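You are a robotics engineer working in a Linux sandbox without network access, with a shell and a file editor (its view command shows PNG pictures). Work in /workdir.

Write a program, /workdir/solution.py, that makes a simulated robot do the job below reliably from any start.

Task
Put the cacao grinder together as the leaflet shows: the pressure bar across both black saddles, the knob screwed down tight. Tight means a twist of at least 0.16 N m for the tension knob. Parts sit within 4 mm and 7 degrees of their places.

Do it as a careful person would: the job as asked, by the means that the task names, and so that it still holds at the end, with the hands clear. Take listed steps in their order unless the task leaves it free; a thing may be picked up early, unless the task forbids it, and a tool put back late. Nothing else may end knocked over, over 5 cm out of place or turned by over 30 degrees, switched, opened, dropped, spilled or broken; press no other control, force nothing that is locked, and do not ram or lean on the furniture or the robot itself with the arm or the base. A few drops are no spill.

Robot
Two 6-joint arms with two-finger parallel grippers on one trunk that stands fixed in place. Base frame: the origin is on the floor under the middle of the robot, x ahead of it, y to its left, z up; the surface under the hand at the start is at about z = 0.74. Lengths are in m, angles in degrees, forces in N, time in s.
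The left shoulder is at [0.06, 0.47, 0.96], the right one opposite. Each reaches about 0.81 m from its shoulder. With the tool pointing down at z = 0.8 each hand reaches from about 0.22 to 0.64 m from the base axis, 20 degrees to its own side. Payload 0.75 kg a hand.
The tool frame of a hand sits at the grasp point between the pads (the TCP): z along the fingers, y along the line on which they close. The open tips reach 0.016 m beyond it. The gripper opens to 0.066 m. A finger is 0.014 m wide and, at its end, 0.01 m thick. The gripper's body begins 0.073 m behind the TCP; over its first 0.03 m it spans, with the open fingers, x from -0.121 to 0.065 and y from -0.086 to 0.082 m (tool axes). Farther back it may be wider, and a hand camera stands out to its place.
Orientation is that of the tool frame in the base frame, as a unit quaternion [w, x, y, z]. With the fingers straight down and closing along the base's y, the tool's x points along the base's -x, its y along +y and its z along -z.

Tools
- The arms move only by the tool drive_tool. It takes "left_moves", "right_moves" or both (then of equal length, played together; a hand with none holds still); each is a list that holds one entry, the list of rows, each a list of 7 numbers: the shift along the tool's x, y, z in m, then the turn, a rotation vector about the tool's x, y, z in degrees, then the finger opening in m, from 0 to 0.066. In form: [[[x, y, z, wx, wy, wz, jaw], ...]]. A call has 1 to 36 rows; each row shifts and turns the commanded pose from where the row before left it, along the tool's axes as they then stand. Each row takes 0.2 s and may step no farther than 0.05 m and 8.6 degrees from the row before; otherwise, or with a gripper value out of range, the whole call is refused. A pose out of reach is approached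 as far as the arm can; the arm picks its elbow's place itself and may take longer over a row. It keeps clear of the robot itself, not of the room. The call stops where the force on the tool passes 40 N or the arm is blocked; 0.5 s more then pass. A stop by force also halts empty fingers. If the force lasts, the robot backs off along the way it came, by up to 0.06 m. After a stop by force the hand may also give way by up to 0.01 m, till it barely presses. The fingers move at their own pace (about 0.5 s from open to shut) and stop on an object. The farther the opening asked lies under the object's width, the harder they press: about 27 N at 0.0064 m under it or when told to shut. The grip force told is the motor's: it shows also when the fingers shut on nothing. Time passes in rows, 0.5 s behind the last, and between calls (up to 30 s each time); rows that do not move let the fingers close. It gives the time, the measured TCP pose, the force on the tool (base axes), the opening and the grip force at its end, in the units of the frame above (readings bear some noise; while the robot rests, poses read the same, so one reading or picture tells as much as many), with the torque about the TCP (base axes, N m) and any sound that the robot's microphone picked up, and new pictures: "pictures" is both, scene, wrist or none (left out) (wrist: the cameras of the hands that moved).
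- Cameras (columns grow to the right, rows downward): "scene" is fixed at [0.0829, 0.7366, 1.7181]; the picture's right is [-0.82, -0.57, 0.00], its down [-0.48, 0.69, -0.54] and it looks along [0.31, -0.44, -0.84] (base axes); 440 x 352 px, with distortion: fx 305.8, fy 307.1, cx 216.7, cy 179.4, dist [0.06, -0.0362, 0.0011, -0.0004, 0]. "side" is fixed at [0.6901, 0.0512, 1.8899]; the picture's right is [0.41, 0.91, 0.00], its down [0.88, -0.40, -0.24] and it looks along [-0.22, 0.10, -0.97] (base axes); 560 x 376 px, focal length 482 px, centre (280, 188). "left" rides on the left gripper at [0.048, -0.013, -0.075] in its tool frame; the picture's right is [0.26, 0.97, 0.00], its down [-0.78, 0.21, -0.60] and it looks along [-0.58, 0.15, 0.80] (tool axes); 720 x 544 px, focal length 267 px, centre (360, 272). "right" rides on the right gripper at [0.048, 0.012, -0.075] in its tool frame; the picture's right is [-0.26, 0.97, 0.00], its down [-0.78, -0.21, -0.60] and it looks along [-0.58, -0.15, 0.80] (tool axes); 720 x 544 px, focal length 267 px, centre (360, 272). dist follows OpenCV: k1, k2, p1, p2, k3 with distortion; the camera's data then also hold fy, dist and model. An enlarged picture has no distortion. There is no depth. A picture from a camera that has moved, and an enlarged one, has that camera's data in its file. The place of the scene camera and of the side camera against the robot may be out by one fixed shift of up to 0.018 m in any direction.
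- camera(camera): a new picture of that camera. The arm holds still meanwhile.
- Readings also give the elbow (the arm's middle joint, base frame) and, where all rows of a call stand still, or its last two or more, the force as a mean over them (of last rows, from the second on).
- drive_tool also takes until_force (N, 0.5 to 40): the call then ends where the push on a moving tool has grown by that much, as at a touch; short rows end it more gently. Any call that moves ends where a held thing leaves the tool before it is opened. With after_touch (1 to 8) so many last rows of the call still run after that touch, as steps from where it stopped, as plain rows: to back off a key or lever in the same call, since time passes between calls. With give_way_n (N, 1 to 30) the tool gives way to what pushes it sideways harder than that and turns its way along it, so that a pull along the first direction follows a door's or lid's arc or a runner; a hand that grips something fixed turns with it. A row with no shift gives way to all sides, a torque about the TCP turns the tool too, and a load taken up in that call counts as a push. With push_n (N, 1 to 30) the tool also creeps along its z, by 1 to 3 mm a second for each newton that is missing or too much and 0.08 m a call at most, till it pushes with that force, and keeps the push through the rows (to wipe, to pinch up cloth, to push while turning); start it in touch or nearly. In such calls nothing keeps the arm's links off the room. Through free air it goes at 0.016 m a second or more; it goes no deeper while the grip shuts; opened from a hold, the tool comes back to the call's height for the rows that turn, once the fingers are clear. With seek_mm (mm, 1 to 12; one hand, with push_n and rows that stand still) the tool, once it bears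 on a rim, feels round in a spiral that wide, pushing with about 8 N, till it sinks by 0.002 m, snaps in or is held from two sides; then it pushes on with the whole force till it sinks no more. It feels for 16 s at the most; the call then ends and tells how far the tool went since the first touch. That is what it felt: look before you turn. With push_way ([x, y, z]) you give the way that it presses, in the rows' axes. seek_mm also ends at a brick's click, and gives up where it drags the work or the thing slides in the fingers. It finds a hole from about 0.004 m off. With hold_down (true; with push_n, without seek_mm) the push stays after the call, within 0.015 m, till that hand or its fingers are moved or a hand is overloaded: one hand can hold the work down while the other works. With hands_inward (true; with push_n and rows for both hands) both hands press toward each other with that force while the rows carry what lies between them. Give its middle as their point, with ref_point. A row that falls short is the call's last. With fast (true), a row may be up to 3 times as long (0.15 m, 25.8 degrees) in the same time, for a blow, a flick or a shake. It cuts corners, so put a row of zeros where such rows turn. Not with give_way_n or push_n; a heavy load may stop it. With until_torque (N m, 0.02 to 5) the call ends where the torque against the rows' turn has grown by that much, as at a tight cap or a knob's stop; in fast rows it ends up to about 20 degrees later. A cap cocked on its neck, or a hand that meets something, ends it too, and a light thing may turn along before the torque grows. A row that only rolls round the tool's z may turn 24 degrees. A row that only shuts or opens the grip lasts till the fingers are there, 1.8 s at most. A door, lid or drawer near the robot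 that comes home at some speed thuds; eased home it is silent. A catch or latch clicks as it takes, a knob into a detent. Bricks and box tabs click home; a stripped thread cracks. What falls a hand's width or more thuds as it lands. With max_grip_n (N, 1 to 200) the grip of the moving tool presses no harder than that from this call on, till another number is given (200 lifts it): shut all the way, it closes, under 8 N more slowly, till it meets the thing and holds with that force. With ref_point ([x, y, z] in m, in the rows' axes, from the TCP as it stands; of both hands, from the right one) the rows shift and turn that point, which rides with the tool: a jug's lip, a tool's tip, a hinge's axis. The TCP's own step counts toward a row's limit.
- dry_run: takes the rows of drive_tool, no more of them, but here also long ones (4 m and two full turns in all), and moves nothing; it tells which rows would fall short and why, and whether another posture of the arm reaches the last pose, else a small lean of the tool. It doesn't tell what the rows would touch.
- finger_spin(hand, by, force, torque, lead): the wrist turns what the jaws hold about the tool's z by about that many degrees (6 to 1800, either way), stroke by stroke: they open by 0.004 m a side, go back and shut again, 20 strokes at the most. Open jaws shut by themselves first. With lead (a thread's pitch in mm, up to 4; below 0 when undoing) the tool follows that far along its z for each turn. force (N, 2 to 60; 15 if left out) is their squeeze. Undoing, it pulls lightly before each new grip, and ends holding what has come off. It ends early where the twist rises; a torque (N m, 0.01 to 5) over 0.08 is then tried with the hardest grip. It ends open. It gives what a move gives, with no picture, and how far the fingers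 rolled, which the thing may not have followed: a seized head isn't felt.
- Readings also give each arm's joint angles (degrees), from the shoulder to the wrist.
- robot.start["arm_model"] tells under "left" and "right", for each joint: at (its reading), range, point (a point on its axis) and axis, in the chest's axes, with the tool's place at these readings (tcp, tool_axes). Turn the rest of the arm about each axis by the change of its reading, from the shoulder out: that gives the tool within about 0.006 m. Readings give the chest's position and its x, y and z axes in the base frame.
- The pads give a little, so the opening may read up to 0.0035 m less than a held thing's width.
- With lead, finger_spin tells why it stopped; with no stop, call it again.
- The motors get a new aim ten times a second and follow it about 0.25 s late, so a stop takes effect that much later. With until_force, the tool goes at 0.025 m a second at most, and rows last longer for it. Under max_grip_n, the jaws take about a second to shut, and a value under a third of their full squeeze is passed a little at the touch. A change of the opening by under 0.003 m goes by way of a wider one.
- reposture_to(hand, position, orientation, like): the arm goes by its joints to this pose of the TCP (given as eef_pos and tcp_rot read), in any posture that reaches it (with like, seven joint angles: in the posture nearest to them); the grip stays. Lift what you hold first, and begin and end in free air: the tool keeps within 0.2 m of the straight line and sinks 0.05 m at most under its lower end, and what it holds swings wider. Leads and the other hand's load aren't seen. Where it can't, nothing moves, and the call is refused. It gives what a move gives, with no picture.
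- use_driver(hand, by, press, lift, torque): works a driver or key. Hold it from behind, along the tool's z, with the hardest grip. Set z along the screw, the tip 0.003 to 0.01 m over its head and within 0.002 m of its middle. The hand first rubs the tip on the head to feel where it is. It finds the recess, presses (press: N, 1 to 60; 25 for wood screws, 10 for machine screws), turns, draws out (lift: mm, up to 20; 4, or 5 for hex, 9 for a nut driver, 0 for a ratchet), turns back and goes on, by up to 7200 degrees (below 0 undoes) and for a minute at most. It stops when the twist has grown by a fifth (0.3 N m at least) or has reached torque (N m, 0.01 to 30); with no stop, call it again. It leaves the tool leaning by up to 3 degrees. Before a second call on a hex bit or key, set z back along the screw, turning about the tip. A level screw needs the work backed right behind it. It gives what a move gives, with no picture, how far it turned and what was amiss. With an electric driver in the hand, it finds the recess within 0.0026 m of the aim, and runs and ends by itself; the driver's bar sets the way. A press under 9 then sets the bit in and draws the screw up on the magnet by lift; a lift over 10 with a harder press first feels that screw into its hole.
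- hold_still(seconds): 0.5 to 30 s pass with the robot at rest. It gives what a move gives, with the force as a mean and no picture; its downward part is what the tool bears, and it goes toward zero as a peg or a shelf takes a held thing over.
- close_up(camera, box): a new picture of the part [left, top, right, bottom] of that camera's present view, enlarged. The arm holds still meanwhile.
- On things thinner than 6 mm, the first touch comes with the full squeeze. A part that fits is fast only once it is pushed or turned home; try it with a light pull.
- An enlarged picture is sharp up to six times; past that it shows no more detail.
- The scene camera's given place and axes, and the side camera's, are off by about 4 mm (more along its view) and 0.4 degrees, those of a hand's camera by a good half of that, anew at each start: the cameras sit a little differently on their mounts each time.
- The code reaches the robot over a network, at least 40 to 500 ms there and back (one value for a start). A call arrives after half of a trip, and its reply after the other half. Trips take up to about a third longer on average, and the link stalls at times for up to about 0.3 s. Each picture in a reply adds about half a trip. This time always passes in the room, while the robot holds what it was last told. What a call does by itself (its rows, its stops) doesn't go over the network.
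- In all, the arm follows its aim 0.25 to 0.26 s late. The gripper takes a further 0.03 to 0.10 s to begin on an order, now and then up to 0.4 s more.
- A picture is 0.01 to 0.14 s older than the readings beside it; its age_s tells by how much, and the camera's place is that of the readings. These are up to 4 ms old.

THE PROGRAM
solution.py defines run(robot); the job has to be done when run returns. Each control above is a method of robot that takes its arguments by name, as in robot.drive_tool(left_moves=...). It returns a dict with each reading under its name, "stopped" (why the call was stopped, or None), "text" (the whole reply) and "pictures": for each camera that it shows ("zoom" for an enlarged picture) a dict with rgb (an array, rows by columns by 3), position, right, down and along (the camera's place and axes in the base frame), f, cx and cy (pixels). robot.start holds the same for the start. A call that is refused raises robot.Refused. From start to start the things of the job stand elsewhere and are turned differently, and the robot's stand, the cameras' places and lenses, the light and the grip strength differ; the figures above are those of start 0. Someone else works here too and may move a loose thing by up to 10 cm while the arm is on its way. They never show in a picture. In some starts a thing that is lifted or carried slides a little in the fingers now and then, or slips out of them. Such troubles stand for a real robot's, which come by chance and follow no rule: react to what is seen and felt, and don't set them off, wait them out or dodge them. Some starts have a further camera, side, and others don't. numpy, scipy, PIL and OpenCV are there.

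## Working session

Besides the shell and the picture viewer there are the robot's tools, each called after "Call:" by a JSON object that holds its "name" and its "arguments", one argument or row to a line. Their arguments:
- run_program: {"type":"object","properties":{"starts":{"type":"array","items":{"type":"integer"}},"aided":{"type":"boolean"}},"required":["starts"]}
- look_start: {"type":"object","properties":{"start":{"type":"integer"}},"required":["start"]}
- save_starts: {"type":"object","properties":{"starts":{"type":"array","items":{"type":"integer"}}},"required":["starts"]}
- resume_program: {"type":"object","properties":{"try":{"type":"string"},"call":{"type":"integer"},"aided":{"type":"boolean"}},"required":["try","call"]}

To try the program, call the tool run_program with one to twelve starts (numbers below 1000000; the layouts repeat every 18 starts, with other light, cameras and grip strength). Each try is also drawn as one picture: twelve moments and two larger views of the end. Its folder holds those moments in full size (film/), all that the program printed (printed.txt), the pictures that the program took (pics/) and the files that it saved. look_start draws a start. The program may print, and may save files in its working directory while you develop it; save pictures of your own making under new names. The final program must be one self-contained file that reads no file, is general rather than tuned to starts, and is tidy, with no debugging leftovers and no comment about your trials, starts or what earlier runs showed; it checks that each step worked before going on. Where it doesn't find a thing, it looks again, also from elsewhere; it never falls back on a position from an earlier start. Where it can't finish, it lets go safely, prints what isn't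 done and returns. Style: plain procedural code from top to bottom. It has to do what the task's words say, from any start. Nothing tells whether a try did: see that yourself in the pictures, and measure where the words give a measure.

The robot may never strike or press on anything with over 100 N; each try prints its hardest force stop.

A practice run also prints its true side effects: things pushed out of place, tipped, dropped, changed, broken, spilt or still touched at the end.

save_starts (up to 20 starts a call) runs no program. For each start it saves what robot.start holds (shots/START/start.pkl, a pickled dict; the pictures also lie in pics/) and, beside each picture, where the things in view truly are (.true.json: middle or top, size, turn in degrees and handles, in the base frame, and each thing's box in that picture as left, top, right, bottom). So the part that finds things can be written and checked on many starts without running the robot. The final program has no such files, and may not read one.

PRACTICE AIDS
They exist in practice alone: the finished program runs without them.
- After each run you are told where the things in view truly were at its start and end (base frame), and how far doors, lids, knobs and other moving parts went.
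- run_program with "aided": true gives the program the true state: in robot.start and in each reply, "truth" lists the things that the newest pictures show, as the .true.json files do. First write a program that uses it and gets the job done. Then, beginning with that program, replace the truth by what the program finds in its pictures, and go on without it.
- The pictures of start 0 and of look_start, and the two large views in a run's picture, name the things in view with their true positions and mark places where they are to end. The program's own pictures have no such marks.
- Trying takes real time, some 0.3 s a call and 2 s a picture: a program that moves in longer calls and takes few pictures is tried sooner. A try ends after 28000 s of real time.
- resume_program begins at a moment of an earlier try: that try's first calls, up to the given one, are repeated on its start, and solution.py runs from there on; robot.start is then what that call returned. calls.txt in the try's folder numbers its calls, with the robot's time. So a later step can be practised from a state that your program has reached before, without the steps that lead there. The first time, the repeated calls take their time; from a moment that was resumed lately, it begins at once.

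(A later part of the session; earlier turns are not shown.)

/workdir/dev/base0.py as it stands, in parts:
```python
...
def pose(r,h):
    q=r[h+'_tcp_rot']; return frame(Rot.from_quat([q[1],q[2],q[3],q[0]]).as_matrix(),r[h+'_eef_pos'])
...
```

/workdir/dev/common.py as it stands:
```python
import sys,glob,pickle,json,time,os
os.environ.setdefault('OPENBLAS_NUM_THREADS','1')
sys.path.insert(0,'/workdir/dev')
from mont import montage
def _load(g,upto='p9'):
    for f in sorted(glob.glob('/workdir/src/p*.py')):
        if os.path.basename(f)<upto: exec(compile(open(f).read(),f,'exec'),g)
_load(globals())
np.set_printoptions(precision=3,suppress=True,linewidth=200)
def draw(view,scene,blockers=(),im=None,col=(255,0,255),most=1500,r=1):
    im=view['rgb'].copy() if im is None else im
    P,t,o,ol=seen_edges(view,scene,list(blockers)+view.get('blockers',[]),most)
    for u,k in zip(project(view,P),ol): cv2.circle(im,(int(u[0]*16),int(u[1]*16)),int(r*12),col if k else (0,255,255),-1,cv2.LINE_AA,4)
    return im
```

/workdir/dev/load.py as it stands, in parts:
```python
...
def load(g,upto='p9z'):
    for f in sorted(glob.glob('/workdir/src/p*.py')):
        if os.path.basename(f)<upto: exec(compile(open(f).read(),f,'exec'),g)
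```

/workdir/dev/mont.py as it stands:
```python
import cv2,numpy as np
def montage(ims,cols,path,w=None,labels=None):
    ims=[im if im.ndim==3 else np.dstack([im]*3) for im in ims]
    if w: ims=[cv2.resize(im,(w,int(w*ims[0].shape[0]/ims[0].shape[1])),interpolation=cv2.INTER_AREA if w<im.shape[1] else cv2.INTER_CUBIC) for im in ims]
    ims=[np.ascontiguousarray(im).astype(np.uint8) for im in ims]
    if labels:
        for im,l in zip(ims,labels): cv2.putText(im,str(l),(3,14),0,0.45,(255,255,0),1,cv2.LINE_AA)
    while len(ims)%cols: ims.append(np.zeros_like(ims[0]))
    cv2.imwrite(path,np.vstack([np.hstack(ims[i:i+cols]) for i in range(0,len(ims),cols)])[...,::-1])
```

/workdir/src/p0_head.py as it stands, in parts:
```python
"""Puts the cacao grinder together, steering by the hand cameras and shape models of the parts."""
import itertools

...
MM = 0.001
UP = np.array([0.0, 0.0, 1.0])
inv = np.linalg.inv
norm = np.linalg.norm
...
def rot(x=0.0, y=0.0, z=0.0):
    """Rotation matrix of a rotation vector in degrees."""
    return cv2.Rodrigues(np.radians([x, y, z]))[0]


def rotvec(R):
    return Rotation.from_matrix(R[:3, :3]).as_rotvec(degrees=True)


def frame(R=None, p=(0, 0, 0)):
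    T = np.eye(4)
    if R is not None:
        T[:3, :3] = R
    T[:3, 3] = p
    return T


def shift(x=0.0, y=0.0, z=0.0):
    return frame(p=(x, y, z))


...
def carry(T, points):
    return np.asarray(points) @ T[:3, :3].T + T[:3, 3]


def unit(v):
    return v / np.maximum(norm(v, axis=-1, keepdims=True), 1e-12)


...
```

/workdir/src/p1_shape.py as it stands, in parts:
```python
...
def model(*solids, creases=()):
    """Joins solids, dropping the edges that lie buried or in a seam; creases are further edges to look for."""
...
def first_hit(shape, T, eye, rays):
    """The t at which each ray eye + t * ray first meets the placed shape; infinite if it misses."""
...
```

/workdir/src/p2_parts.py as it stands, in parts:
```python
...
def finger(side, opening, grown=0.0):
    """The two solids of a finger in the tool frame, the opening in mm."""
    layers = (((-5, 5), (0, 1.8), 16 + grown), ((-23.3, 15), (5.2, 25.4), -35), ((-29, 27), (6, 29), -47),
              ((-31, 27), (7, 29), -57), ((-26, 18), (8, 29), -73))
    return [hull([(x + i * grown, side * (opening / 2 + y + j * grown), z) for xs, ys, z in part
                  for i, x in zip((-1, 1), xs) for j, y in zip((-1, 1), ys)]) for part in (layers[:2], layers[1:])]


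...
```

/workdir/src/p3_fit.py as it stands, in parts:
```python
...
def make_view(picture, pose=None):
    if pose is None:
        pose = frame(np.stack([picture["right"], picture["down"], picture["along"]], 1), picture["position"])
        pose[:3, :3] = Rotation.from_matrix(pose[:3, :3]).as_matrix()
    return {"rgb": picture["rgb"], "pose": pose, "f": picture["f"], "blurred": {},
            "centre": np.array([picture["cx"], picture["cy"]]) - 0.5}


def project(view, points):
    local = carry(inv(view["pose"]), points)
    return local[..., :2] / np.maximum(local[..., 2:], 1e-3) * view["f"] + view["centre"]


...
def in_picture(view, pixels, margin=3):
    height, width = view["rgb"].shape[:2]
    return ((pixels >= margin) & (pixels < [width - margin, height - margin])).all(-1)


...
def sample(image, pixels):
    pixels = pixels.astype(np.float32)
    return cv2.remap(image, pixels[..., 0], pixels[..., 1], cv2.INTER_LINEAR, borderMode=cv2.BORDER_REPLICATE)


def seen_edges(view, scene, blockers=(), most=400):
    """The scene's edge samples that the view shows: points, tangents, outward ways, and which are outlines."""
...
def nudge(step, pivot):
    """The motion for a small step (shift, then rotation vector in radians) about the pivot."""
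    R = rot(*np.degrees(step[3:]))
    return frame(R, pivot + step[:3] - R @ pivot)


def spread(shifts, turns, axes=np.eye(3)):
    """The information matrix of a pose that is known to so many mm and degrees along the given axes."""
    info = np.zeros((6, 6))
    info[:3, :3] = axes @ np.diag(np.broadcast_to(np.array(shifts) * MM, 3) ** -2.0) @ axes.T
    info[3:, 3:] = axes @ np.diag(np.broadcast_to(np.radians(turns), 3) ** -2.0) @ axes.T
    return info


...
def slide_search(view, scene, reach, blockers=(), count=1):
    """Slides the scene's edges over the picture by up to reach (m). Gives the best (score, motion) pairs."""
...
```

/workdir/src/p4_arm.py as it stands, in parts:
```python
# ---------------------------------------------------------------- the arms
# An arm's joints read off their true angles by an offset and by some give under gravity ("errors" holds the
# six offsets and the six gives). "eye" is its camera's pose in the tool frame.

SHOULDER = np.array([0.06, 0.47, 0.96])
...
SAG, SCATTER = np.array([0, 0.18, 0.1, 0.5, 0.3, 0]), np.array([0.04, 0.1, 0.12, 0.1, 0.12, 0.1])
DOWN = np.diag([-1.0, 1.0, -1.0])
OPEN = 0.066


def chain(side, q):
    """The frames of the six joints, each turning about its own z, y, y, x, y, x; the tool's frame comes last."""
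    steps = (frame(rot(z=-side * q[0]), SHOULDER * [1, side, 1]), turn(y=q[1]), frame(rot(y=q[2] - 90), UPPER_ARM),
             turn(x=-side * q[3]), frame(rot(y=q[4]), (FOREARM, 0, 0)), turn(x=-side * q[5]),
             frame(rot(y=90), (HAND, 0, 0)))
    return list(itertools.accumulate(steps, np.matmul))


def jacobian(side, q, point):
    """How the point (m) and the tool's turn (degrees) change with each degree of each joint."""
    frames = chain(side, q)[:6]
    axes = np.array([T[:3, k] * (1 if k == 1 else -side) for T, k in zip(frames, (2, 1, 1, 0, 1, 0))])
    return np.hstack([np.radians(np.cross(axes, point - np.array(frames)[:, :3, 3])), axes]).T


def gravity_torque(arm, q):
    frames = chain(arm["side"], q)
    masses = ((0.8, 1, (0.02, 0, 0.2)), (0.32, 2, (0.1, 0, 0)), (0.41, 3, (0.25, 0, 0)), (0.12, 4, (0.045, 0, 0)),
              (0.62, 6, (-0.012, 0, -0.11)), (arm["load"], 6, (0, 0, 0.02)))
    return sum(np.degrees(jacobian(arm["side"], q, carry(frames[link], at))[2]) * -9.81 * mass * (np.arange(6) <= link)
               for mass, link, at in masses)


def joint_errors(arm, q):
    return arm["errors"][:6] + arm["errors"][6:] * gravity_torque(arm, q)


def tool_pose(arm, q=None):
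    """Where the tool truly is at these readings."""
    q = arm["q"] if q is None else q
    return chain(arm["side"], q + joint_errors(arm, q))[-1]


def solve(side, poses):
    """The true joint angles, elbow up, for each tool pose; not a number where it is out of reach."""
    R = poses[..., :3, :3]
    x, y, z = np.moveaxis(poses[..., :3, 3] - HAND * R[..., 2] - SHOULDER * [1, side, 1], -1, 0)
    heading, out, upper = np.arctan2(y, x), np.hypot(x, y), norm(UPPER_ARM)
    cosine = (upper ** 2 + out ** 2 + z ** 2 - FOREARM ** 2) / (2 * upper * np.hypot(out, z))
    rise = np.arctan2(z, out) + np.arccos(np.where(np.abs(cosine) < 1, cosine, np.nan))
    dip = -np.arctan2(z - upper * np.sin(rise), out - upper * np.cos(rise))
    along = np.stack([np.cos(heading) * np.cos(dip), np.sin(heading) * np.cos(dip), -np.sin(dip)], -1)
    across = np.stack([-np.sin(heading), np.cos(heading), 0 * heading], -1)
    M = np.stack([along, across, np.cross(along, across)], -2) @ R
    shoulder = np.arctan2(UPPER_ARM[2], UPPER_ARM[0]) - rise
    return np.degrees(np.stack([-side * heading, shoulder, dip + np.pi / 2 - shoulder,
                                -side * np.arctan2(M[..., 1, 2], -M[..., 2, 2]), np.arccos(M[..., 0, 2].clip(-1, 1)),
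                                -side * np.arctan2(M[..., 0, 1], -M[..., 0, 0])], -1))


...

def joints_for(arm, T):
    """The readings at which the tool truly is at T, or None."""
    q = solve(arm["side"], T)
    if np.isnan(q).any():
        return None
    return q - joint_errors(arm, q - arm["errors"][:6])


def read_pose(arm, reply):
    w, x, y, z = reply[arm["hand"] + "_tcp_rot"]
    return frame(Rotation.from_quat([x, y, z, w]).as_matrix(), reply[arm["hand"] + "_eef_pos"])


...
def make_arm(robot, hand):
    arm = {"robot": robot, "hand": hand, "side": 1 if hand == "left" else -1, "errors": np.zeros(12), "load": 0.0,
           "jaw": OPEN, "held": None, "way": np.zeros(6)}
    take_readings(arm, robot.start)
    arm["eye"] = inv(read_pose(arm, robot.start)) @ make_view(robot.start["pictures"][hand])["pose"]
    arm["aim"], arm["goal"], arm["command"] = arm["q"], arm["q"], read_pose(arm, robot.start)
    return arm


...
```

View /tmp/m.png

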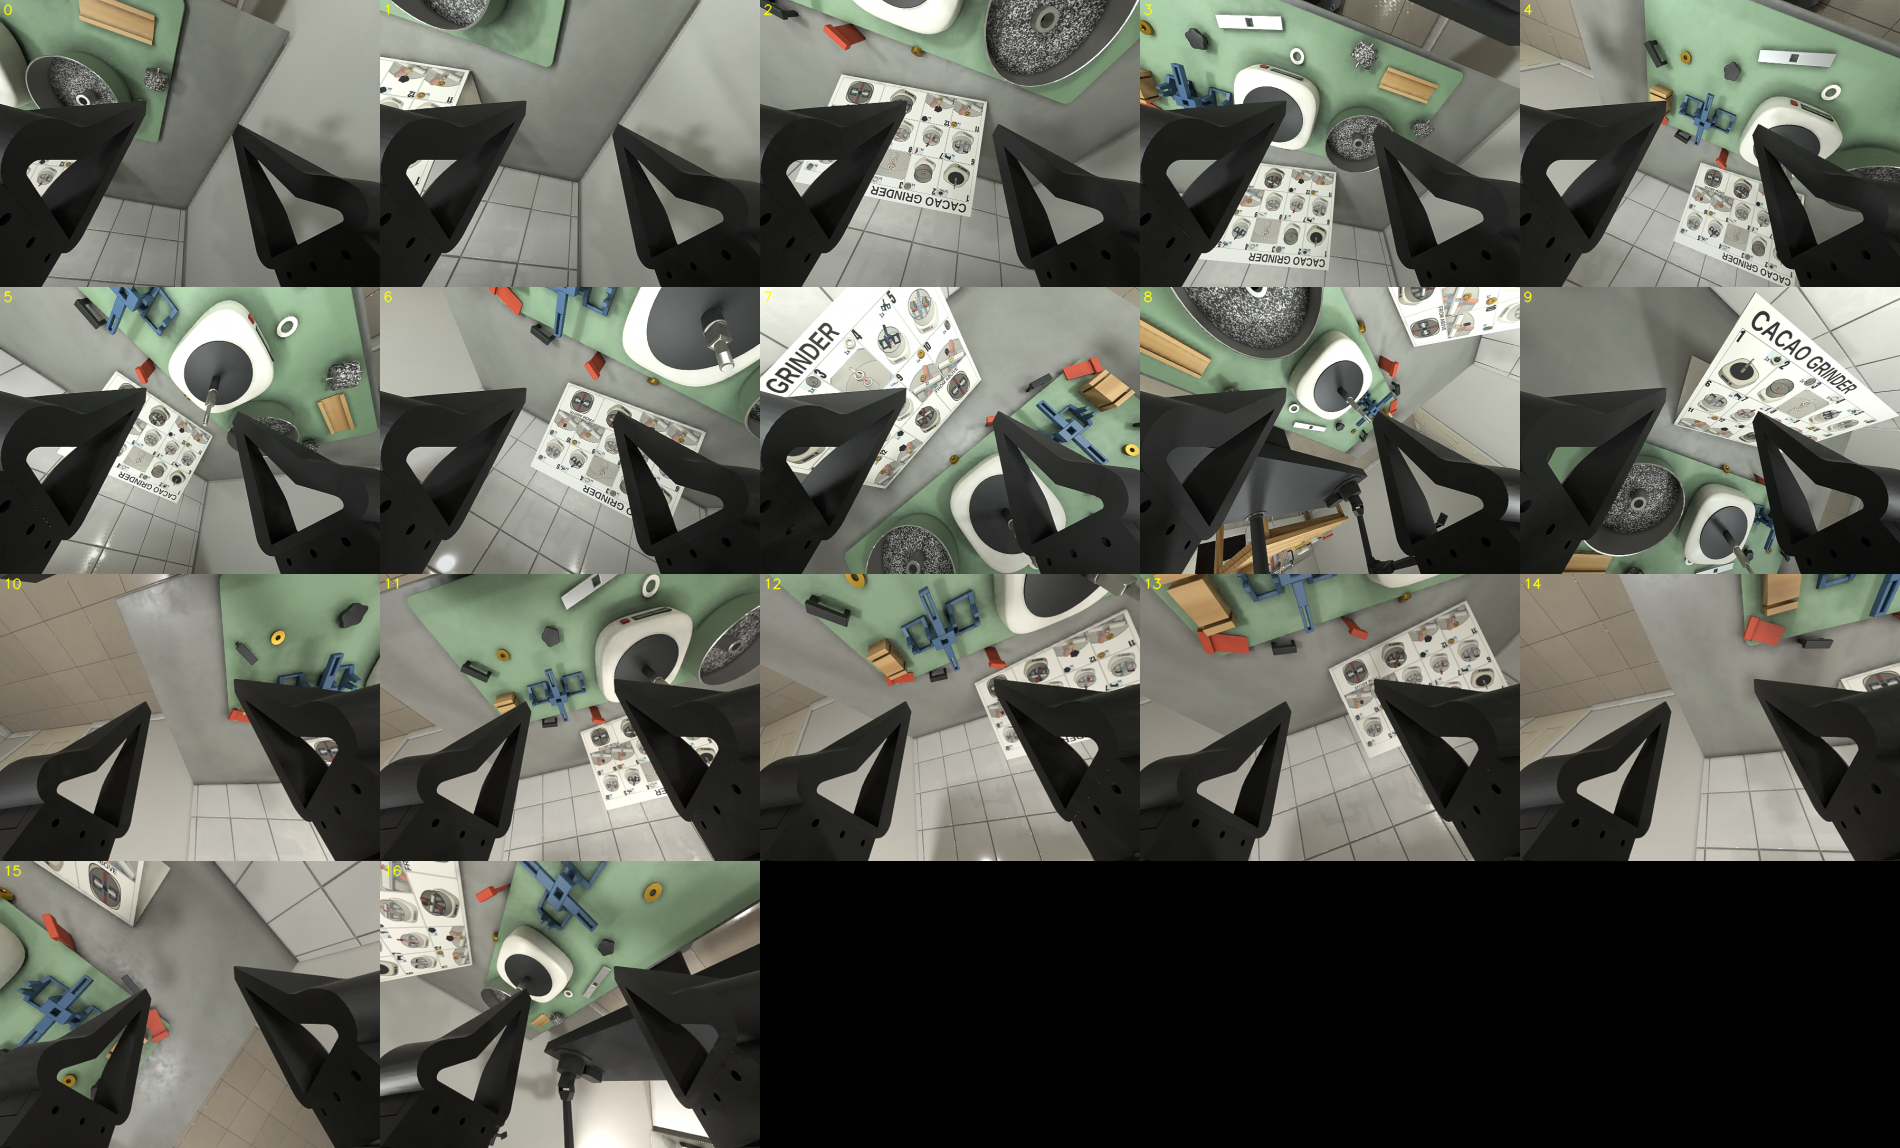

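```bash
cd /workdir; cat > src/p5_calib.py <<'EOF'


# ---------------------------------------------------------------- looking, and calibrating the arms by what they see
# A thing is a dict with its name, shape and pose. A sighting is a thing's pose in a view's camera frame.

TABLE, BOARD_TOP = 0.740, 0.754
ERROR_MEANS = np.r_[np.zeros(6), 0, 0.03, 0.1, 0.4, -0.17, -0.2]
ERROR_SPREADS = np.r_[np.full(6, 2.0), 0.01, 0.06, 0.1, 0.3, 0.3, 0.3, np.full(3, 2.5 * MM), np.full(3, 0.4)]


@functools.cache
def fingers(opening, grown):
    return model(*finger(1, opening, grown), *finger(-1, opening, grown))


def place_view(view):
    """Sets the pose of a hand camera's view from its arm's calibration."""
    arm = view["arm"]
    view["tool"] = chain(arm["side"], view["q"] + arm["errors"][:6] + arm["errors"][6:] * view["torque"])[-1]
    view["pose"] = view["tool"] @ arm["eye"] @ nudge(np.r_[arm["mount"][:3], np.radians(arm["mount"][3:])], np.zeros(3))
    view["blockers"] = [(fingers(round(view["opening"] / MM), 1.0), view["tool"])]
    return view


def hand_view(arm, picture):
    return place_view({**make_view(picture), "arm": arm, "q": arm["q"], "opening": arm["opening"],
                       "torque": gravity_torque(arm, arm["q"])})


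def middle(thing):
    return carry(thing["pose"], thing["shape"]["middle"])


def placed(things):
    return [(thing["shape"], thing["pose"]) for thing in things]


def both_axes(R):
    return np.kron(np.eye(2), R[:3, :3])


def sighting(view, thing, others, reach):
    """Finds the thing in the view, up to reach (m) from where it is expected; None if it doesn't show well."""
    scene, blockers = placed([thing]), placed(other for other in others if other is not thing)
    whole = {**view, "blockers": [], "centre": np.array([360, 272]), "f": 1.0}
    if len(seen_edges(view, scene, blockers + view["blockers"], 100)[0]) < 40:
        return None
    start = np.eye(4)
    if reach > 8 * MM:
        start = slide_search(view, scene, reach, blockers)[0][1]
    prior = spread(20, 3) if reach > 8 * MM else spread(5, 1)
    motion, share, info = fit([view], scene, prior, min(reach, 8 * MM), blockers, start, most=250)
    if share < 0.4:
        return None
    axes = both_axes(view["pose"])
    blur = inv(info - prior + spread(300, 60)) + inv(spread(0.25, 0.08))
    return {"view": view, "thing": thing, "seen": inv(view["pose"]) @ motion @ thing["pose"], "share": share,
            "weight": np.linalg.cholesky(axes.T @ inv(blur) @ axes).T}


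def calibrate(arms, things, sightings):
    """Adjusts the arms' errors, their cameras' mounts and the standing things' poses to fit all sightings."""
    size = 18 * len(arms) + 6 * len(things)
    for softness in (30, 30, 15, 8, 5, 3, 3, 3):
        info, pull = np.zeros((size, size)), np.zeros(size)
        for i, arm in enumerate(arms):
            own = 18 * i + np.arange(18)
            info[own, own] = ERROR_SPREADS ** -2
            pull[own] = -np.r_[arm["errors"] - ERROR_MEANS, arm["mount"]] / ERROR_SPREADS ** 2
        for i, thing in enumerate(things):
            own, T = 18 * len(arms) + 6 * i + np.arange(6), thing["pose"]
            info[own, own] = np.diag(spread((300, 300, 0.3), (0.1, 0.1, 30)))
            pull[own] = info[own, own] * np.r_[0, 0, BOARD_TOP - T[2, 3], np.cross(T[:3, 2], UP)]
        for seen in sightings:
            view, thing = place_view(seen["view"]), seen["thing"]
            arm, T = view["arm"], view["pose"] @ seen["seen"]
            centre = carry(T, thing["shape"]["middle"])
            miss = np.r_[middle(thing) - centre, np.radians(rotvec(thing["pose"] @ inv(T)))]
            radians = np.repeat([1, np.pi / 180], 3)
            joints = jacobian(arm["side"], view["q"] + arm["errors"][:6], centre) * radians[:, None]
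            mount = both_axes(view["pose"])
            mount[:3, 3:] = np.cross(view["pose"][:3, :3].T, centre - view["pose"][:3, 3]).T
            slopes = np.zeros((6, size))
            first = 18 * [other is arm for other in arms].index(True)
            slopes[:, first:first + 18] = np.hstack([joints, joints * view["torque"], mount * radians])
            first = 18 * len(arms) + 6 * [other is thing for other in things].index(True)
            slopes[:, first:first + 6] = -np.eye(6)
            weight = seen["weight"] @ both_axes(view["pose"]).T
            seen["miss"] = norm(weight @ miss)
            weight /= np.sqrt(1 + (seen["miss"] / softness) ** 2)
            info += (weight @ slopes).T @ weight @ slopes
            pull += (weight @ slopes).T @ weight @ miss
        step = np.linalg.solve(info, pull)
        for arm, own in zip(arms, step[:18 * len(arms)].reshape(-1, 18)):
            arm["errors"], arm["mount"] = arm["errors"] + own[:12], arm["mount"] + own[12:]
        for thing, own in zip(things, step[18 * len(arms):].reshape(-1, 6)):
            thing["pose"] = nudge(own, middle(thing)) @ thing["pose"]
    return inv(info)
EOF
sed -i 's/^import itertools/import functools\nimport itertools/' src/p0_head.py
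sed -i 's/    whole = {\*\*view.*//' src/p5_calib.py
python3 - <<'EOF'
import re
s=open('/workdir/src/p5_calib.py').read()
s=s.replace("thing)\n\n    if len(seen_edges","thing)\n    if len(seen_edges")
open('/workdir/src/p5_calib.py','w').write(s)
s=open('/workdir/src/p4_arm.py').read()
s=s.replace('''"errors": np.zeros(12), "load": 0.0,
           "jaw"''','''"errors": ERROR_MEANS, "load": 0.0,
           "mount": np.zeros(6), "jaw"''')
open('/workdir/src/p4_arm.py','w').write(s)
EOF
cd dev; cat >> common.py <<'EOF'
def survey(s):
    f=sorted(glob.glob(f'/workdir/runs/*_start{s}/survey.pkl'))[0]
    V,E,T=pickle.load(open(f,'rb'))
    arms={h:{'hand':h,'side':1 if h=='left' else -1,'errors':ERROR_MEANS.copy(),'mount':np.zeros(6),'eye':E[h],'load':0.0} for h in E}
    views=[]
    for h,q,o,p in V:
        arms[h]['q']=q; arms[h]['opening']=o; views.append(hand_view(arms[h],p))
    return arms,views
sys.path.insert(0,'/workdir')
def truth(s):
    T={}
    for f in glob.glob(f'/workdir/shots/{s%18}/pics/*.true.json'):
        for t in json.load(open(f))['things']: T[(t['name'],tuple(t['centre']))]=t
    return sorted(T.values(),key=lambda t:t['name'])
def big_truth(s):
    T={t['name'].split()[-1]:t for t in truth(s)}
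    return [{'name':n,'shape':SHAPES[n],'pose':frame(rot(z=T[n]['yaw']),(*T[n]['centre'][:2],0.754))} for n in('base','drum','cradle')]
EOF
cat > c1.py <<'EOF'
from common import *
for s in map(int,sys.argv[1:]):
    t0=time.time(); arms,views=survey(s); things=big_truth(s); T0=[t['pose'].copy() for t in things]
    for reach,vs in((0.05,views[::3]),(0.012,views[::3]),(0.003,views)):
        S=[x for v in vs for t in things for x in [sighting(place_view(v),t,things,reach)] if x]
        cov=calibrate(list(arms.values()),things,S)
        for v in views: v['blurred'].clear()
    print(s,len(S),'miss',np.percentile([x['miss'] for x in S],[50,90]).round(1),'t',round(time.time()-t0),[((t['pose'][:3,3]-T[:3,3])*1000).round(1).tolist() for t,T in zip(things,T0)])
    for a in arms.values(): print('  ',a['errors'].round(2),(a['mount']*[1000,1000,1000,1,1,1]).round(1))
    pickle.dump(({h:(a['errors'],a['mount']) for h,a in arms.items()},[t['pose'] for t in things]),open(f'/tmp/cal{s}.pkl','wb'))
print(np.sqrt(np.diag(cov))[:36].reshape(2,18)*np.r_[np.ones(12),1000,1000,1000,1,1,1])
EOF
python3 c1.py 0 3 5 8
```

```text
0 69 miss [2.6 5.7] t 7 [[6.8, -6.1, 0.8], [9.1, -5.4, -0.5], [5.2, -6.8, -0.2]]
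   [ 0.61  0.59 -1.66 -0.03 -0.79 -4.13  0.   -0.01  0.11  0.3   0.05 -0.21] [-0.7 -1.8  0.2  0.  -0.1  0.1]
   [ 0.4   0.3  -0.57 -3.01 -0.65  2.33  0.    0.02  0.11  0.36 -0.22 -0.18] [-2.4  2.   1.3 -0.3  0.2  0.3]
3 81 miss [2.8 5.3] t 6 [[7.4, -7.1, 0.8], [9.1, -6.9, -0.4], [3.3, -7.4, -0.4]]
   [ 0.53 -0.06 -0.65  0.95 -2.62  2.01  0.    0.01  0.1   0.16  0.02 -0.23] [-1.  -0.2  0.9 -0.1  0.1 -0.1]
   [ 0.73  1.15 -1.13 -4.74  1.11 -0.55  0.   -0.06  0.11  0.47 -0.23 -0.19] [-0.3 -1.1 -4.  -0.  -0.  -0. ]
5 79 miss [3.2 6.8] t 7 [[14.1, 1.9, 0.6], [11.8, 2.1, -0.8], [13.3, 2.0, 0.2]]
   [-0.84  0.16 -0.3   1.37 -3.56 -2.14  0.   -0.01  0.09  0.32 -0.14 -0.35] [ 0.6 -1.9 -6.2 -0.   0.1  0.1]
   [-1.46  1.09 -1.14  4.49 -2.61  1.3   0.   -0.11  0.13  0.15  0.13 -0.19] [ 3.4 -0.4  2.1 -0.2 -0.2 -0.2]
8 79 miss [2.7 4.8] t 6 [[2.6, 1.7, 0.8], [0.7, 2.0, -0.4], [3.8, 2.1, -0.2]]
   [-1.38 -0.13 -0.51  2.86  0.01 -1.73  0.   -0.    0.11  0.44  0.2  -0.22] [ 0.3  0.3  1.4 -0.   0.   0.1]
   [-0.59 -1.07 -0.3   2.29 -1.36 -1.28  0.    0.05  0.14  0.3   0.2  -0.22] [ 1.4 -1.2 -2.5 -0.2 -0.2 -0.3]
[[0.059 0.219 0.383 0.029 0.123 0.389 0.01  0.016 0.092 0.149 0.173 0.296 0.403 0.422 0.522 0.044 0.234 0.313]
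 [0.042 0.355 0.445 0.044 0.161 0.386 0.01  0.022 0.095 0.207 0.219 0.298 0.52  0.619 0.805 0.073 0.234 0.311]]
```

```bash
cd /workdir/dev; sed -i 's/spread((300, 300, 0.3), (0.1, 0.1, 30))/spread((300, 300, ZS), (0.1, 0.1, 30))/' ../src/p5_calib.py; cat > c2.py <<'EOF'
from common import *
import common
common.ZS=20
for s in map(int,sys.argv[1:]):
    t0=time.time(); arms,views=survey(s); things=big_truth(s); T0=[t['pose'].copy() for t in things]
    for reach,vs in((0.05,views[::3]),(0.012,views[::3]),(0.003,views)):
        S=[x for v in vs for t in things for x in [sighting(place_view(v),t,things,reach)] if x]
        cov=calibrate(list(arms.values()),things,S)
        for v in views: v['blurred'].clear()
    print(s,len(S),np.percentile([x['miss'] for x in S],[50,90]).round(1),[((t['pose'][:3,3]-T[:3,3])*1000).round(1).tolist() for t,T in zip(things,T0)],'sz',(np.sqrt(cov[38,38])*1000).round(1))
EOF
python3 c2.py 0 1 2 3 4 5 6 7 8 > /tmp/a.txt & python3 c2.py 9 10 11 12 13 14 15 16 17 > /tmp/b.txt; wait; cat /tmp/a.txt /tmp/b.txt
```

```text
0 69 [2.7 5.2] [[6.9, -6.0, 1.1], [9.3, -5.1, -1.2], [5.3, -6.6, -0.4]] sz 1.2
1 63 [3.7 8.8] [[9.8, -3.2, -0.5], [11.3, -1.6, -2.6], [7.6, -2.7, -0.4]] sz 1.3
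2 76 [3.2 5.8] [[9.2, -2.7, -3.7], [10.6, -1.6, -6.8], [6.5, -3.6, -5.2]] sz 1.1
3 81 [2.7 5.4] [[7.8, -7.3, 1.0], [9.6, -6.9, -1.3], [3.6, -7.6, -0.9]] sz 0.9
4 81 [2.9 5.4] [[0.8, -1.6, 3.2], [-1.5, -0.9, 3.7], [0.7, -1.3, 0.9]] sz 1.1
5 78 [3.3 6.1] [[13.7, 1.9, -0.5], [11.5, 2.0, -2.7], [12.8, 2.1, -0.7]] sz 1.0
6 73 [3.2 5.6] [[6.5, 1.5, 1.0], [4.1, 3.3, -1.5], [7.6, 1.3, -0.4]] sz 1.2
7 74 [2.9 5.5] [[-2.4, 7.9, -6.4], [-6.3, 7.6, -9.3], [-1.5, 4.7, -6.9]] sz 1.3
8 79 [2.7 4.9] [[2.5, 1.6, 2.2], [0.8, 2.1, -0.1], [3.6, 2.0, 0.6]] sz 1.1
9 83 [2.8 5.7] [[-2.5, 0.9, 2.9], [-4.7, 0.8, 0.7], [-2.3, 1.5, 2.4]] sz 0.9
10 79 [2.8 6.4] [[4.2, 2.8, 0.1], [1.0, 3.7, -2.3], [4.1, 3.2, -0.9]] sz 1.0
11 80 [2.7 5. ] [[7.2, 1.8, -0.4], [5.7, 3.6, -3.0], [7.3, 2.1, -1.5]] sz 0.9
12 70 [2.6 4.8] [[8.8, -3.4, 3.7], [7.9, -2.4, 1.6], [6.6, -3.4, 2.7]] sz 1.2
13 81 [2.7 4.8] [[3.0, -4.9, -3.9], [6.0, -4.2, -6.0], [-1.0, -5.5, -4.0]] sz 0.9
14 71 [3. 7.] [[7.9, -8.7, -6.8], [12.0, -6.0, -10.9], [2.4, -9.1, -8.4]] sz 1.2
15 75 [3.  6.1] [[1.3, -1.2, 2.5], [0.1, -0.3, 1.7], [-0.5, -0.6, 1.3]] sz 1.1
16 80 [2.9 5.1] [[7.4, -1.3, 2.7], [6.2, -1.2, 1.1], [6.0, -1.0, 1.5]] sz 1.1
17 80 [3. 6.] [[4.0, 3.7, 0.1], [1.2, 3.7, -3.6], [4.4, 3.3, -0.7]] sz 1.0
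```

```bash
cd /workdir/dev; cat > c3.py <<'EOF'
from common import *
import common
from scipy.optimize import least_squares
common.ZS=20
for s in map(int,sys.argv[1:]):
    t0=time.time(); arms,views=survey(s); things=big_truth(s); T0=[t['pose'].copy() for t in things]
    for reach,vs in((0.05,views[::3]),(0.012,views[::3]),(0.003,views)):
        S=[x for v in vs for t in things for x in [sighting(place_view(v),t,things,reach)] if x]
        cov=calibrate(list(arms.values()),things,S)
        for v in views: v['blurred'].clear()
    pickle.dump(([(x['view']['arm']['hand'],x['view']['q'],x['view']['torque'],x['thing']['name'],x['seen'],x['weight'],x['view']['f']) for x in S],{h:(a['errors'],a['mount'],a['eye']) for h,a in arms.items()},[t['pose'] for t in things],T0),open(f'/tmp/sight{s}.pkl','wb'))
EOF
python3 c3.py 0 1 2 3 4 5 6 7 8 & python3 c3.py 9 10 11 12 13 14 15 16 17; wait
cat > c4.py <<'EOF'
from common import *
from scipy.optimize import least_squares
names=['base','drum','cradle']
for s in map(int,sys.argv[1:]):
    S,A,TP,T0=pickle.load(open(f'/tmp/sight{s}.pkl','rb'))
    out=[]
    for h,side in(('left',1),('right',-1)):
        SS=[x for x in S if x[0]==h]
        def res(p):
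            e=p[:12]; m=p[12:18]; B=nudge(np.r_[p[18:21]*MM,np.radians(p[21:23]),0],SHOULDER*[1,side,1])
            P=[nudge(np.r_[p[23+6*i:26+6*i]*MM,np.radians(p[26+6*i:29+6*i])],T0[i][:3,3])@T0[i] for i in range(3)]
            r=[(e-ERROR_MEANS)/ERROR_SPREADS[:12],m/[2.5,2.5,2.5,.4,.4,.4],p[18:21]/20,p[21:23]/2,(p[23:].reshape(3,6)/[[.4,.4,1.5,.2,.2,.4],[.4,.4,1,.1,.1,1],[.4,.4,.3,.1,.1,.4]]).ravel()]
            for _,q,tq,n,Z,W,f in SS:
                C=B@chain(side,q+e[:6]+e[6:]*tq)[-1]@A[h][2]@nudge(np.r_[m[:3]*MM,np.radians(m[3:])],np.zeros(3))
                T=C@Z; Wp=P[names.index(n)]; c=SHAPES[n]['middle']
                x=W@both_axes(C).T@np.r_[carry(Wp,c)-carry(T,c),np.radians(cv2.Rodrigues((Wp@inv(T))[:3,:3].copy())[0].ravel()*180/np.pi)]
                r.append(x/(1+(norm(x)/3)**2)**.25)
            return np.concatenate(r)
        p=np.r_[A[h][0],A[h][1]*[1000,1000,1000,1,1,1],np.zeros(23)]
        o=least_squares(res,p,max_nfev=15); c=np.sqrt(np.diag(inv(o.jac.T@o.jac)))
        out.append(f"{o.x[18:21].round(1)} {o.x[21:23].round(2)} w{o.x[0]:.2f}")
    print(s,*out,c[18:23].round(2))
EOF
python3 c4.py 0 1 2 3 4 5 > /tmp/a.txt & python3 c4.py 7 12 13 14 16 17 > /tmp/b.txt; wait; cat /tmp/a.txt /tmp/b.txt
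```

```text
0 [-8.   1.7 -0.4] [ 0.06 -0.05] w0.11 [ 0.   5.  -3.5] [-0.74  0.12] w0.78 [2.03 1.61 3.12 0.39 0.34]
1 [-10.1  -0.8   4.5] [0.1  0.27] w-0.97 [-1.  -0.4  0. ] [-1.08  0.81] w-1.34 [1.46 1.28 2.5  0.29 0.27]
2 [-8.5 -3.4  3.9] [0.42 0.58] w0.74 [-2.   0.9  1.3] [-0.54  0.39] w0.61 [1.35 1.21 2.18 0.24 0.22]
3 [-9.2  1.1 -0.3] [0.2  0.46] w-0.23 [ 1.7  3.1 -0.2] [-0.54  0.28] w1.38 [1.36 1.17 2.01 0.28 0.26]
4 [1.1 5.2 0.2] [-0.25  0.15] w-2.15 [-1.6  3.9  1.3] [-0.89  0.56] w0.15 [1.4  1.15 2.11 0.24 0.24]
5 [-11.9  -0.4   3. ] [ 0.07 -0.02] w-0.68 [-12.9  -3.2   1.2] [-0.44  0.63] w-1.44 [1.56 1.26 2.34 0.27 0.27]
7 [ 5.6 -2.5  6.9] [ 0.27 -0.06] w0.67 [-1.1  1.4  4.4] [-0.8   0.95] w0.86 [1.55 1.29 2.4  0.27 0.27]
12 [-7.6  2.3  0.5] [0.11 0.26] w-0.37 [-4.   0.7 -5.1] [-0.13  0.37] w-0.40 [1.78 1.53 2.84 0.33 0.29]
13 [-5.4 -1.9  3.8] [0.24 0.02] w0.61 [9.3 0.2 2. ] [-0.48  0.39] w-0.07 [1.58 1.24 2.13 0.3  0.24]
14 [-6.8 -3.2  8.1] [0.52 0.83] w0.32 [4.8 0.8 5.4] [-0.49 -0.27] w0.96 [1.79 1.55 2.76 0.29 0.3 ]
16 [-6.6  2.2  4.5] [-0.07  0.16] w-0.80 [-4.4 -3.5  0.3] [0.17 0.38] w-1.37 [1.39 1.15 2.13 0.2  0.2 ]
17 [ 1.  -0.8  4.4] [0.34 0.72] w-0.19 [-4.9 -0.7  0.6] [-0.47  0.74] w0.13 [1.24 1.08 1.93 0.23 0.22]
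```

```bash
cd /workdir; python3 - <<'EOF'
s=open('src/p4_arm.py').read()
s=s.replace('''# An arm's joints read off their true angles by an offset and by some give under gravity ("errors" holds the
# six offsets and the six gives). "eye" is its camera's pose in the tool frame.
''','''# An arm's "errors" are what its readings don't tell: six joint offsets, six gives under gravity, the shift of its
# foot and the shift and turn of its camera's mount. "eye" is the camera's nominal pose in the tool frame.
''')
s=s.replace('''OPEN = 0.066
''','''OPEN = 0.066
USUAL_ERRORS = np.r_[np.zeros(6), 0, 0, 0.11, 0.3, 0, -0.2, np.zeros(9)]
ERROR_SPREADS = np.r_[1, 1, 1, 3, 2, 2, 0.01, 0.06, 0.1, 0.3, 0.3, 0.3, [5 * MM] * 3, [2.5 * MM] * 3, [0.007] * 3]
''')
a=s.index('def gravity_torque'); b=s.index('def solve')
s=s[:a]+'''def gravity_torque(arm, q):
    frames = np.array(chain(arm["side"], q))
    links, masses = np.array([1, 2, 3, 4, 6, 6]), np.array([0.8, 0.32, 0.41, 0.12, 0.62, arm["load"]])
    centres = np.einsum("mij,mj->mi", frames[links, :3], MASS_CENTRES)
    levers = centres[:, None] - frames[:6, :3, 3]
    axes = joint_axes(arm["side"], frames)
    return -9.81 * masses @ ((axes[:, 0] * levers[..., 1] - axes[:, 1] * levers[..., 0]) * (np.arange(6) <= links[:, None]))


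def tool_pose(arm, q=None, torque=None):
    """Where the tool truly is at these readings."""
    q = arm["q"] if q is None else q
    torque = gravity_torque(arm, q) if torque is None else torque
    return shift(*arm["errors"][12:15]) @ chain(arm["side"], q + arm["errors"][:6] + arm["errors"][6:12] * torque)[-1]


def camera_mount(arm):
    return arm["eye"] @ nudge(arm["errors"][15:], np.zeros(3))


'''+s[b:]
s=s.replace('''def jacobian(side, q, point):
    """How the point (m) and the tool's turn (degrees) change with each degree of each joint."""
    frames = chain(side, q)[:6]
    axes = np.array([T[:3, k] * (1 if k == 1 else -side) for T, k in zip(frames, (2, 1, 1, 0, 1, 0))])
''','''def joint_axes(side, frames):
    return np.array([T[:3, k] * (1 if k == 1 else -side) for T, k in zip(frames, (2, 1, 1, 0, 1, 0))])


def jacobian(side, q, point):
    """How the point (m) and the tool's turn (degrees) change with each degree of each joint."""
    frames = chain(side, q)[:6]
    axes = joint_axes(side, frames)
''')
s=s.replace('''DOWN = np''','''MASS_CENTRES = np.array([(0.02, 0, 0.2, 1), (0.1, 0, 0, 1), (0.25, 0, 0, 1), (0.045, 0, 0, 1), (-0.012, 0, -0.11, 1),
                         (0, 0, 0.02, 1)])
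DOWN = np''')
a=s.index('def joints_for'); b=s.index('def read_pose')
s=s[:a]+'''def rough_joints(arm, poses):
    """The readings for each tool pose, leaving out the give."""
    return solve(arm["side"], shift(*-arm["errors"][12:15]) @ poses) - arm["errors"][:6]


def joints_for(arm, T):
    """The readings at which the tool truly is at T, or None."""
    q = rough_joints(arm, T)
    return None if np.isnan(q).any() else q - arm["errors"][6:12] * gravity_torque(arm, q)


'''+s[b:]
s=s.replace('''"errors": ERROR_MEANS, "load": 0.0,
           "mount": np.zeros(6), "jaw"''','''"errors": USUAL_ERRORS, "load": 0.0,
           "jaw"''')
open('src/p4_arm.py','w').write(s)

s=open('src/p5_calib.py').read()
a=s.index('ERROR_MEANS ='); b=s.index('\n\n@functools')
s=s[:a]+s[b:]
a=s.index('    arm = view["arm"]\n'); b=s.index('    view["blockers"] =')
s=s[:a]+'''    view["tool"] = tool_pose(view["arm"], view["q"], view["torque"])
    view["pose"] = view["tool"] @ camera_mount(view["arm"])
'''+s[b:]
a=s.index('def calibrate')
s=s[:a]+'''def calibrate(arms, things, sightings):
    """Adjusts the arms' errors and the poses of the things, which stand upright on the board, to fit the sightings."""
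    cuts = np.cumsum([0] + [21] * len(arms) + [6] * len(things))
    columns = {id(owner): np.arange(a, b) for owner, a, b in zip(arms + things, cuts, cuts[1:])}
    radians = np.repeat([1, np.pi / 180], 3)[:, None]
    for softness in (30, 30, 15, 8, 5, 3, 3, 3):
        info, pull = np.zeros((cuts[-1], cuts[-1])), np.zeros(cuts[-1])
        for arm in arms:
            own = columns[id(arm)]
            info[own, own] = ERROR_SPREADS ** -2
            pull[own] = info[own, own] * (USUAL_ERRORS - arm["errors"])
        for thing in things:
            own, T = columns[id(thing)], thing["pose"]
            info[own, own] = np.diag(spread((300, 300, 0.5), (0.1, 0.1, 30)))
            pull[own] = info[own, own] * np.r_[0, 0, BOARD_TOP - T[2, 3], np.cross(T[:3, 2], UP)]
        for seen in sightings:
            view, thing = place_view(seen["view"]), seen["thing"]
            arm, T = view["arm"], view["pose"] @ seen["seen"]
            centre = carry(T, thing["shape"]["middle"])
            joints = jacobian(arm["side"], view["q"] + arm["errors"][:6], centre) * radians
            mount = both_axes(view["pose"])
            mount[:3, 3:] = np.cross(view["pose"][:3, :3].T, centre - view["pose"][:3, 3]).T
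            slopes = np.zeros((6, cuts[-1]))
            slopes[:, columns[id(arm)]] = np.hstack([joints, joints * view["torque"], np.eye(6, 3), mount])
            slopes[:, columns[id(thing)]] = -np.eye(6)
            weight = seen["weight"] @ both_axes(view["pose"]).T
            miss = weight @ np.r_[middle(thing) - centre, np.radians(rotvec(thing["pose"] @ inv(T)))]
            seen["miss"] = norm(miss)
            trust = 1 / (1 + (seen["miss"] / softness) ** 2)
            info += trust * (weight @ slopes).T @ weight @ slopes
            pull += trust * (weight @ slopes).T @ miss
        step = np.linalg.solve(info, pull)
        for arm in arms:
            arm["errors"] = arm["errors"] + step[columns[id(arm)]]
        for thing in things:
            thing["pose"] = nudge(step[columns[id(thing)]], middle(thing)) @ thing["pose"]
    return inv(info)
'''
open('src/p5_calib.py','w').write(s)
s=open('dev/common.py').read()
s=s.replace("ERROR_MEANS.copy(),'mount':np.zeros(6)","USUAL_ERRORS.copy()")
s+='''
def calibrated(s):
    arms,views=survey(s); E,P=pickle.load(open(f'/workdir/dev/cal/{s}.pkl','rb')); things=big_truth(s)
    for h in arms: arms[h]['errors']=E[h]
    for t,T in zip(things,P): t['pose']=T
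    for v in views: place_view(v)
    return arms,views,things
'''
open('dev/common.py','w').write(s)
EOF
cd dev; mkdir -p cal; cat > c1.py <<'EOF'
from common import *
for s in map(int,sys.argv[1:]):
    t0=time.time(); arms,views=survey(s); things=big_truth(s); T0=[t['pose'].copy() for t in things]
    for reach,vs in((0.05,views[::3]),(0.012,views[::3]),(0.003,views)):
        S=[x for v in vs for t in things for x in [sighting(place_view(v),t,things,reach)] if x]
        cov=calibrate(list(arms.values()),things,S)
        for v in views: v['blurred'].clear()
    print(s,len(S),np.percentile([x['miss'] for x in S],[50,90]).round(1),round(time.time()-t0),[round(t['pose'][2,3]*1000-754,1) for t in things],*[np.r_[a['errors'][7:11].round(2),(a['errors'][12:18]*1000).round(1)] for a in arms.values()])
    pickle.dump(({h:a['errors'] for h,a in arms.items()},[t['pose'] for t in things]),open(f'cal/{s}.pkl','wb'))
EOF
python3 c1.py 0 1 2 3 4 5 6 7 8 > /tmp/a.txt & python3 c1.py 9 10 11 12 13 14 15 16 17 > /tmp/b.txt; wait; cat /tmp/a.txt /tmp/b.txt | sed 's/np.float64//g; s/  */ /g'
```

```text
0 71 [2.4 5.7] 7 [(0.9), (-0.7), (-0.2)] [-0.01 0.07 0.29 0.04 -0.1 -1.5 -1.5 -0.5 -1.5 -0.4 ] [ 0. 0.1 0.19 -0.16 0.1 1.5 -0.5 -1.6 1.9 1.9 ]
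1 64 [3.6 7.7] 6 [(0.8), (-1.0), (0.1)] [ 0.06 0.12 0.52 0.67 -1.5 3.2 3.2 1.9 2. -0.5 ] [ 0.13 0.12 -0. 0.6 1.5 -3.2 3.6 0.4 5.7 -1.8 ]
2 75 [3.5 5.5] 6 [(1.1), (-1.0), (-0.2)] [-0.04 0.12 0.19 0.16 -1.2 -0.6 2.7 1.4 -1.1 1.6 ] [ 0.03 0.13 0.21 0.12 1.2 0.6 3.2 2.9 1.3 -0.1 ]
3 81 [2.7 5.2] 6 [(1.0), (-0.6), (-0.4)] [ 0.01 0.1 0.21 0.06 -0. -0.9 0.4 -1. -0.1 0.9 ] [-0.06 0.09 0.48 -0.11 0. 0.9 -0.3 -0.3 -1. -4.1 ]
4 80 [3.1 5.3] 6 [(0.7), (0.8), (-1.5)] [-0.03 0.04 0.27 -0.17 3.1 2.8 0.2 0. 0.3 -0.9 ] [-0. 0.09 0.49 -0.29 -3.1 -2.8 0.6 0.1 -1.3 -2. ]
5 82 [3.4 6.8] 6 [(0.8), (-1.0), (0.2)] [-0. 0.08 0.4 -0.23 -0.6 2. 3.7 1. -2.7 -5.8 ] [-0.12 0.13 -0.02 0.2 0.6 -2. -1.8 1. -0.3 2.6 ]
6 73 [3.1 5.4] 6 [(0.9), (-0.4), (-0.5)] [-0.04 0.07 0.3 0.07 0.8 0.4 1.3 -1.6 -0.8 1.2 ] [-0.01 0.1 0.16 0.12 -0.8 -0.4 -5. -2.4 -1.5 1.7 ]
7 71 [2.9 5. ] 6 [(0.7), (-1.0), (0.2)] [-0.01 0.07 0.43 -0.16 1.1 0.4 7.6 -0.6 -0.1 -2.8 ] [-0. 0.12 0.3 0.18 -1.1 -0.4 3. -1.3 2.5 0.7 ]
8 79 [2.6 4.5] 6 [(1.0), (-0.5), (-0.4)] [-0.02 0.08 0.36 0.25 1.1 1.4 -0.6 0.2 0.3 1.6 ] [ 0.01 0.13 0.15 0.25 -1.1 -1.4 -0.4 1.4 -1. -3.1 ]
9 82 [2.9 5.6] 7 [(0.9), (-0.7), (-0.1)] [ 0.04 0.04 0.04 -0.48 -0.1 2.3 1.6 4.2 -1.6 1.7 ] [-0.07 0.11 0.14 -0.13 0.1 -2.3 -0.4 -0.2 1.1 -0.5 ]
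10 79 [2.8 6. ] 6 [(0.9), (-0.9), (-0.0)] [-0.04 0.11 0.29 -0.08 1. 1.6 1.6 -0.6 1.7 2.9 ] [-0. 0.12 -0.06 0.07 -1. -1.6 4.4 -2.8 -3.8 0.2 ]
11 81 [2.6 5.2] 6 [(0.8), (-1.0), (0.2)] [ 0. 0.07 0. -0.16 -0.2 -0.9 -0.2 1. -1.6 0.9 ] [-0.01 0.12 0.17 0.25 0.2 0.9 1.8 -2.5 -0.9 -1.9 ]
12 71 [2.4 4.9] 6 [(0.9), (-0.6), (-0.3)] [-0. 0.09 0.31 -0.11 -0.3 2. 0.8 0.5 -0.8 1.5 ] [-0.02 0.1 0.36 -0.07 0.3 -2. -3.8 3.3 0.4 1.9 ]
13 79 [2.5 4.3] 6 [(0.7), (-1.2), (0.4)] [ 0.01 0.1 0.37 -0.07 -2.9 -0.4 4.3 1.6 -3.5 0.5 ] [ 0.01 0.12 -0.04 0.18 2.9 0.4 3.2 -0.8 1.2 3.6 ]
14 72 [3. 6.4] 6 [(1.1), (-1.1), (-0.1)] [-0.05 0.11 0.55 -0.06 -2.1 0.2 8.1 -0.1 -0.8 4.2 ] [ 0.01 0.09 0.61 -0.08 2.1 -0.2 5.6 1.4 -0.6 -3.6 ]
15 76 [3. 5.2] 6 [(0.8), (0.0), (-0.8)] [-0.03 0.01 0.39 -0.25 -0.9 3.2 6.6 3.3 -0.9 0.9 ] [-0.09 0.11 0.1 0.2 0.9 -3.2 -4.4 1.9 0.5 -2.7 ]
16 80 [2.7 4.6] 6 [(0.9), (-0.3), (-0.6)] [ 0.04 0.05 0.32 -0.19 -0.6 2.5 2.3 3.9 -0.5 1.8 ] [-0.1 0.14 -0.34 0.39 0.6 -2.5 -3.6 1.1 -1. -5.9 ]
17 81 [3. 5.8] 6 [(1.1), (-1.1), (-0.0)] [ 0.02 0.13 0.33 -0.23 1.3 1.5 6.2 -0.1 -1.8 -1.2 ] [-0.1 0.11 0.06 0.11 -1.3 -1.5 -1.9 3.5 1.7 3. ]
```

```bash
cd /workdir/dev; cat dims.py; cat > o1.py <<'EOF'
from common import *
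X0,X1,Y0,Y1,C=0.2,0.8,-0.45,0.9,0.002
def ortho(views,things,z=0.754):
    xs=np.arange(X0,X1,C); ys=np.arange(Y1,Y0,-C)
    P=np.stack([*np.meshgrid(xs[::-1],ys,indexing='ij'),np.full((len(xs),len(ys)),z)],-1)
    L=[]
    for v in views:
        u=project(v,P); ok=in_picture(v,u)&(carry(inv(v['pose']),P)[...,2]>0.05); eye=v['pose'][:3,3]
        r=(P-eye)[ok]; hit=np.min([first_hit(s,T,eye,r) for s,T in v['blockers']],0); ok[ok]=hit>1
        ok&=unit(eye-P)[...,2]>0.55
        im=sample(v['rgb'],u).astype(np.float32); im[~ok]=np.nan; L.append(im)
    return np.array(L)
ims=[]
for s in map(int,sys.argv[1:]):
    arms,views,things=calibrated(s); L=ortho(views[::3],things)
    import warnings; warnings.simplefilter('ignore')
    ims.append(np.nan_to_num(np.nanmedian(L,0)))
montage(ims,3,'/tmp/m.png',w=600,labels=sys.argv[1:])
EOF
python3 o1.py $(seq 0 17)
```

```text
from common import *
import common
def fit_dims(build,par,free,views,poses,prior,iters=4,reach=4,sd=1.0,verbose=True,blockers=lambda v:()):
    """joint fit of dimension parameters and per-view poses"""
    par=dict(par); par0=dict(par)
    for it in range(iters):
        M=build(par); Ms=[build({**par,k:par[k]+0.05}) for k in free]
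        H=np.eye(len(free))/sd**2; g=np.array([(par0[k]-par[k])/sd**2 for k in free]); sh=[]
        rr=max(4,reach*0.6**it)
        from scipy.spatial import cKDTree
        E=M['edges']
        key=lambda E:np.hstack([E[:,:3]*1000,E[:,6:12]*3,E[:,13:14]*10])
        Ds=[]
        for m in Ms:
            d,j=cKDTree(key(m['edges'])).query(key(E)); D=m['edges'][j,:3]-E[:,:3]; t=E[:,3:6]
            D-=t*(D*t).sum(1)[:,None]; db=(m['edges'][j,12]-E[:,12])
            D[norm(D,axis=1)>0.2e-3]=0; Ds.append((D/0.05,db/0.05))
        tree=cKDTree(E[:,:3])
        for i,v in enumerate(views):
            bl=blockers(v)
            mo,s,_=fit([v],[(M,poses[i])],prior,rr*norm(poses[i][:3,3]-v['pose'][:3,3])/v['f'],bl,most=900); poses[i]=T=mo@poses[i]; sh.append(s)
            P,t,o,ol=seen_edges(v,[(M,T)],bl,2500); u,n=image_normals(v,P,t); off,st=find_edges(v,u,n,rr)
            w=st*np.exp(-0.5*(off/(rr*0.4))**2); w/= (w.sum(1,keepdims=True)+0.3); W=w.sum(1); miss=(w*off).sum(1)/np.maximum(W,1e-6)
            J=edge_slopes(v,P,n,carry(T,M['middle'])); j=tree.query(carry(inv(T),P))[1]
            n1,n2=E[j,6:9],E[j,9:12]; bv=o-((n1+n2)/(1+(n1*n2).sum(1))[:,None])@T[:3,:3].T
            K=np.stack([(J[:,:3]*(D[j]@T[:3,:3].T+db[j][:,None]*bv)).sum(1) for D,db in Ds],1)
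            W=W*0.1; A=J.T@(J*W[:,None])+prior; B=J.T@(K*W[:,None]); Ai=inv(A)
            H+=K.T@(K*W[:,None])-B.T@Ai@B; g+=K.T@(W*miss)-B.T@Ai@(J.T@(W*miss))
        d=np.linalg.solve(H,g); s=np.sqrt(np.diag(inv(H)))
        for k,x in zip(free,d): par[k]+=x
    if verbose: print('share',np.round(sh,2)); print(' '.join(f'{k}={par[k]:.2f}({x:.2f})' for k,x in zip(free,s)))
    return par,poses
def load_shots(run):
    return pickle.load(open(f'/workdir/runs/{run}/shots.pkl','rb'))
```

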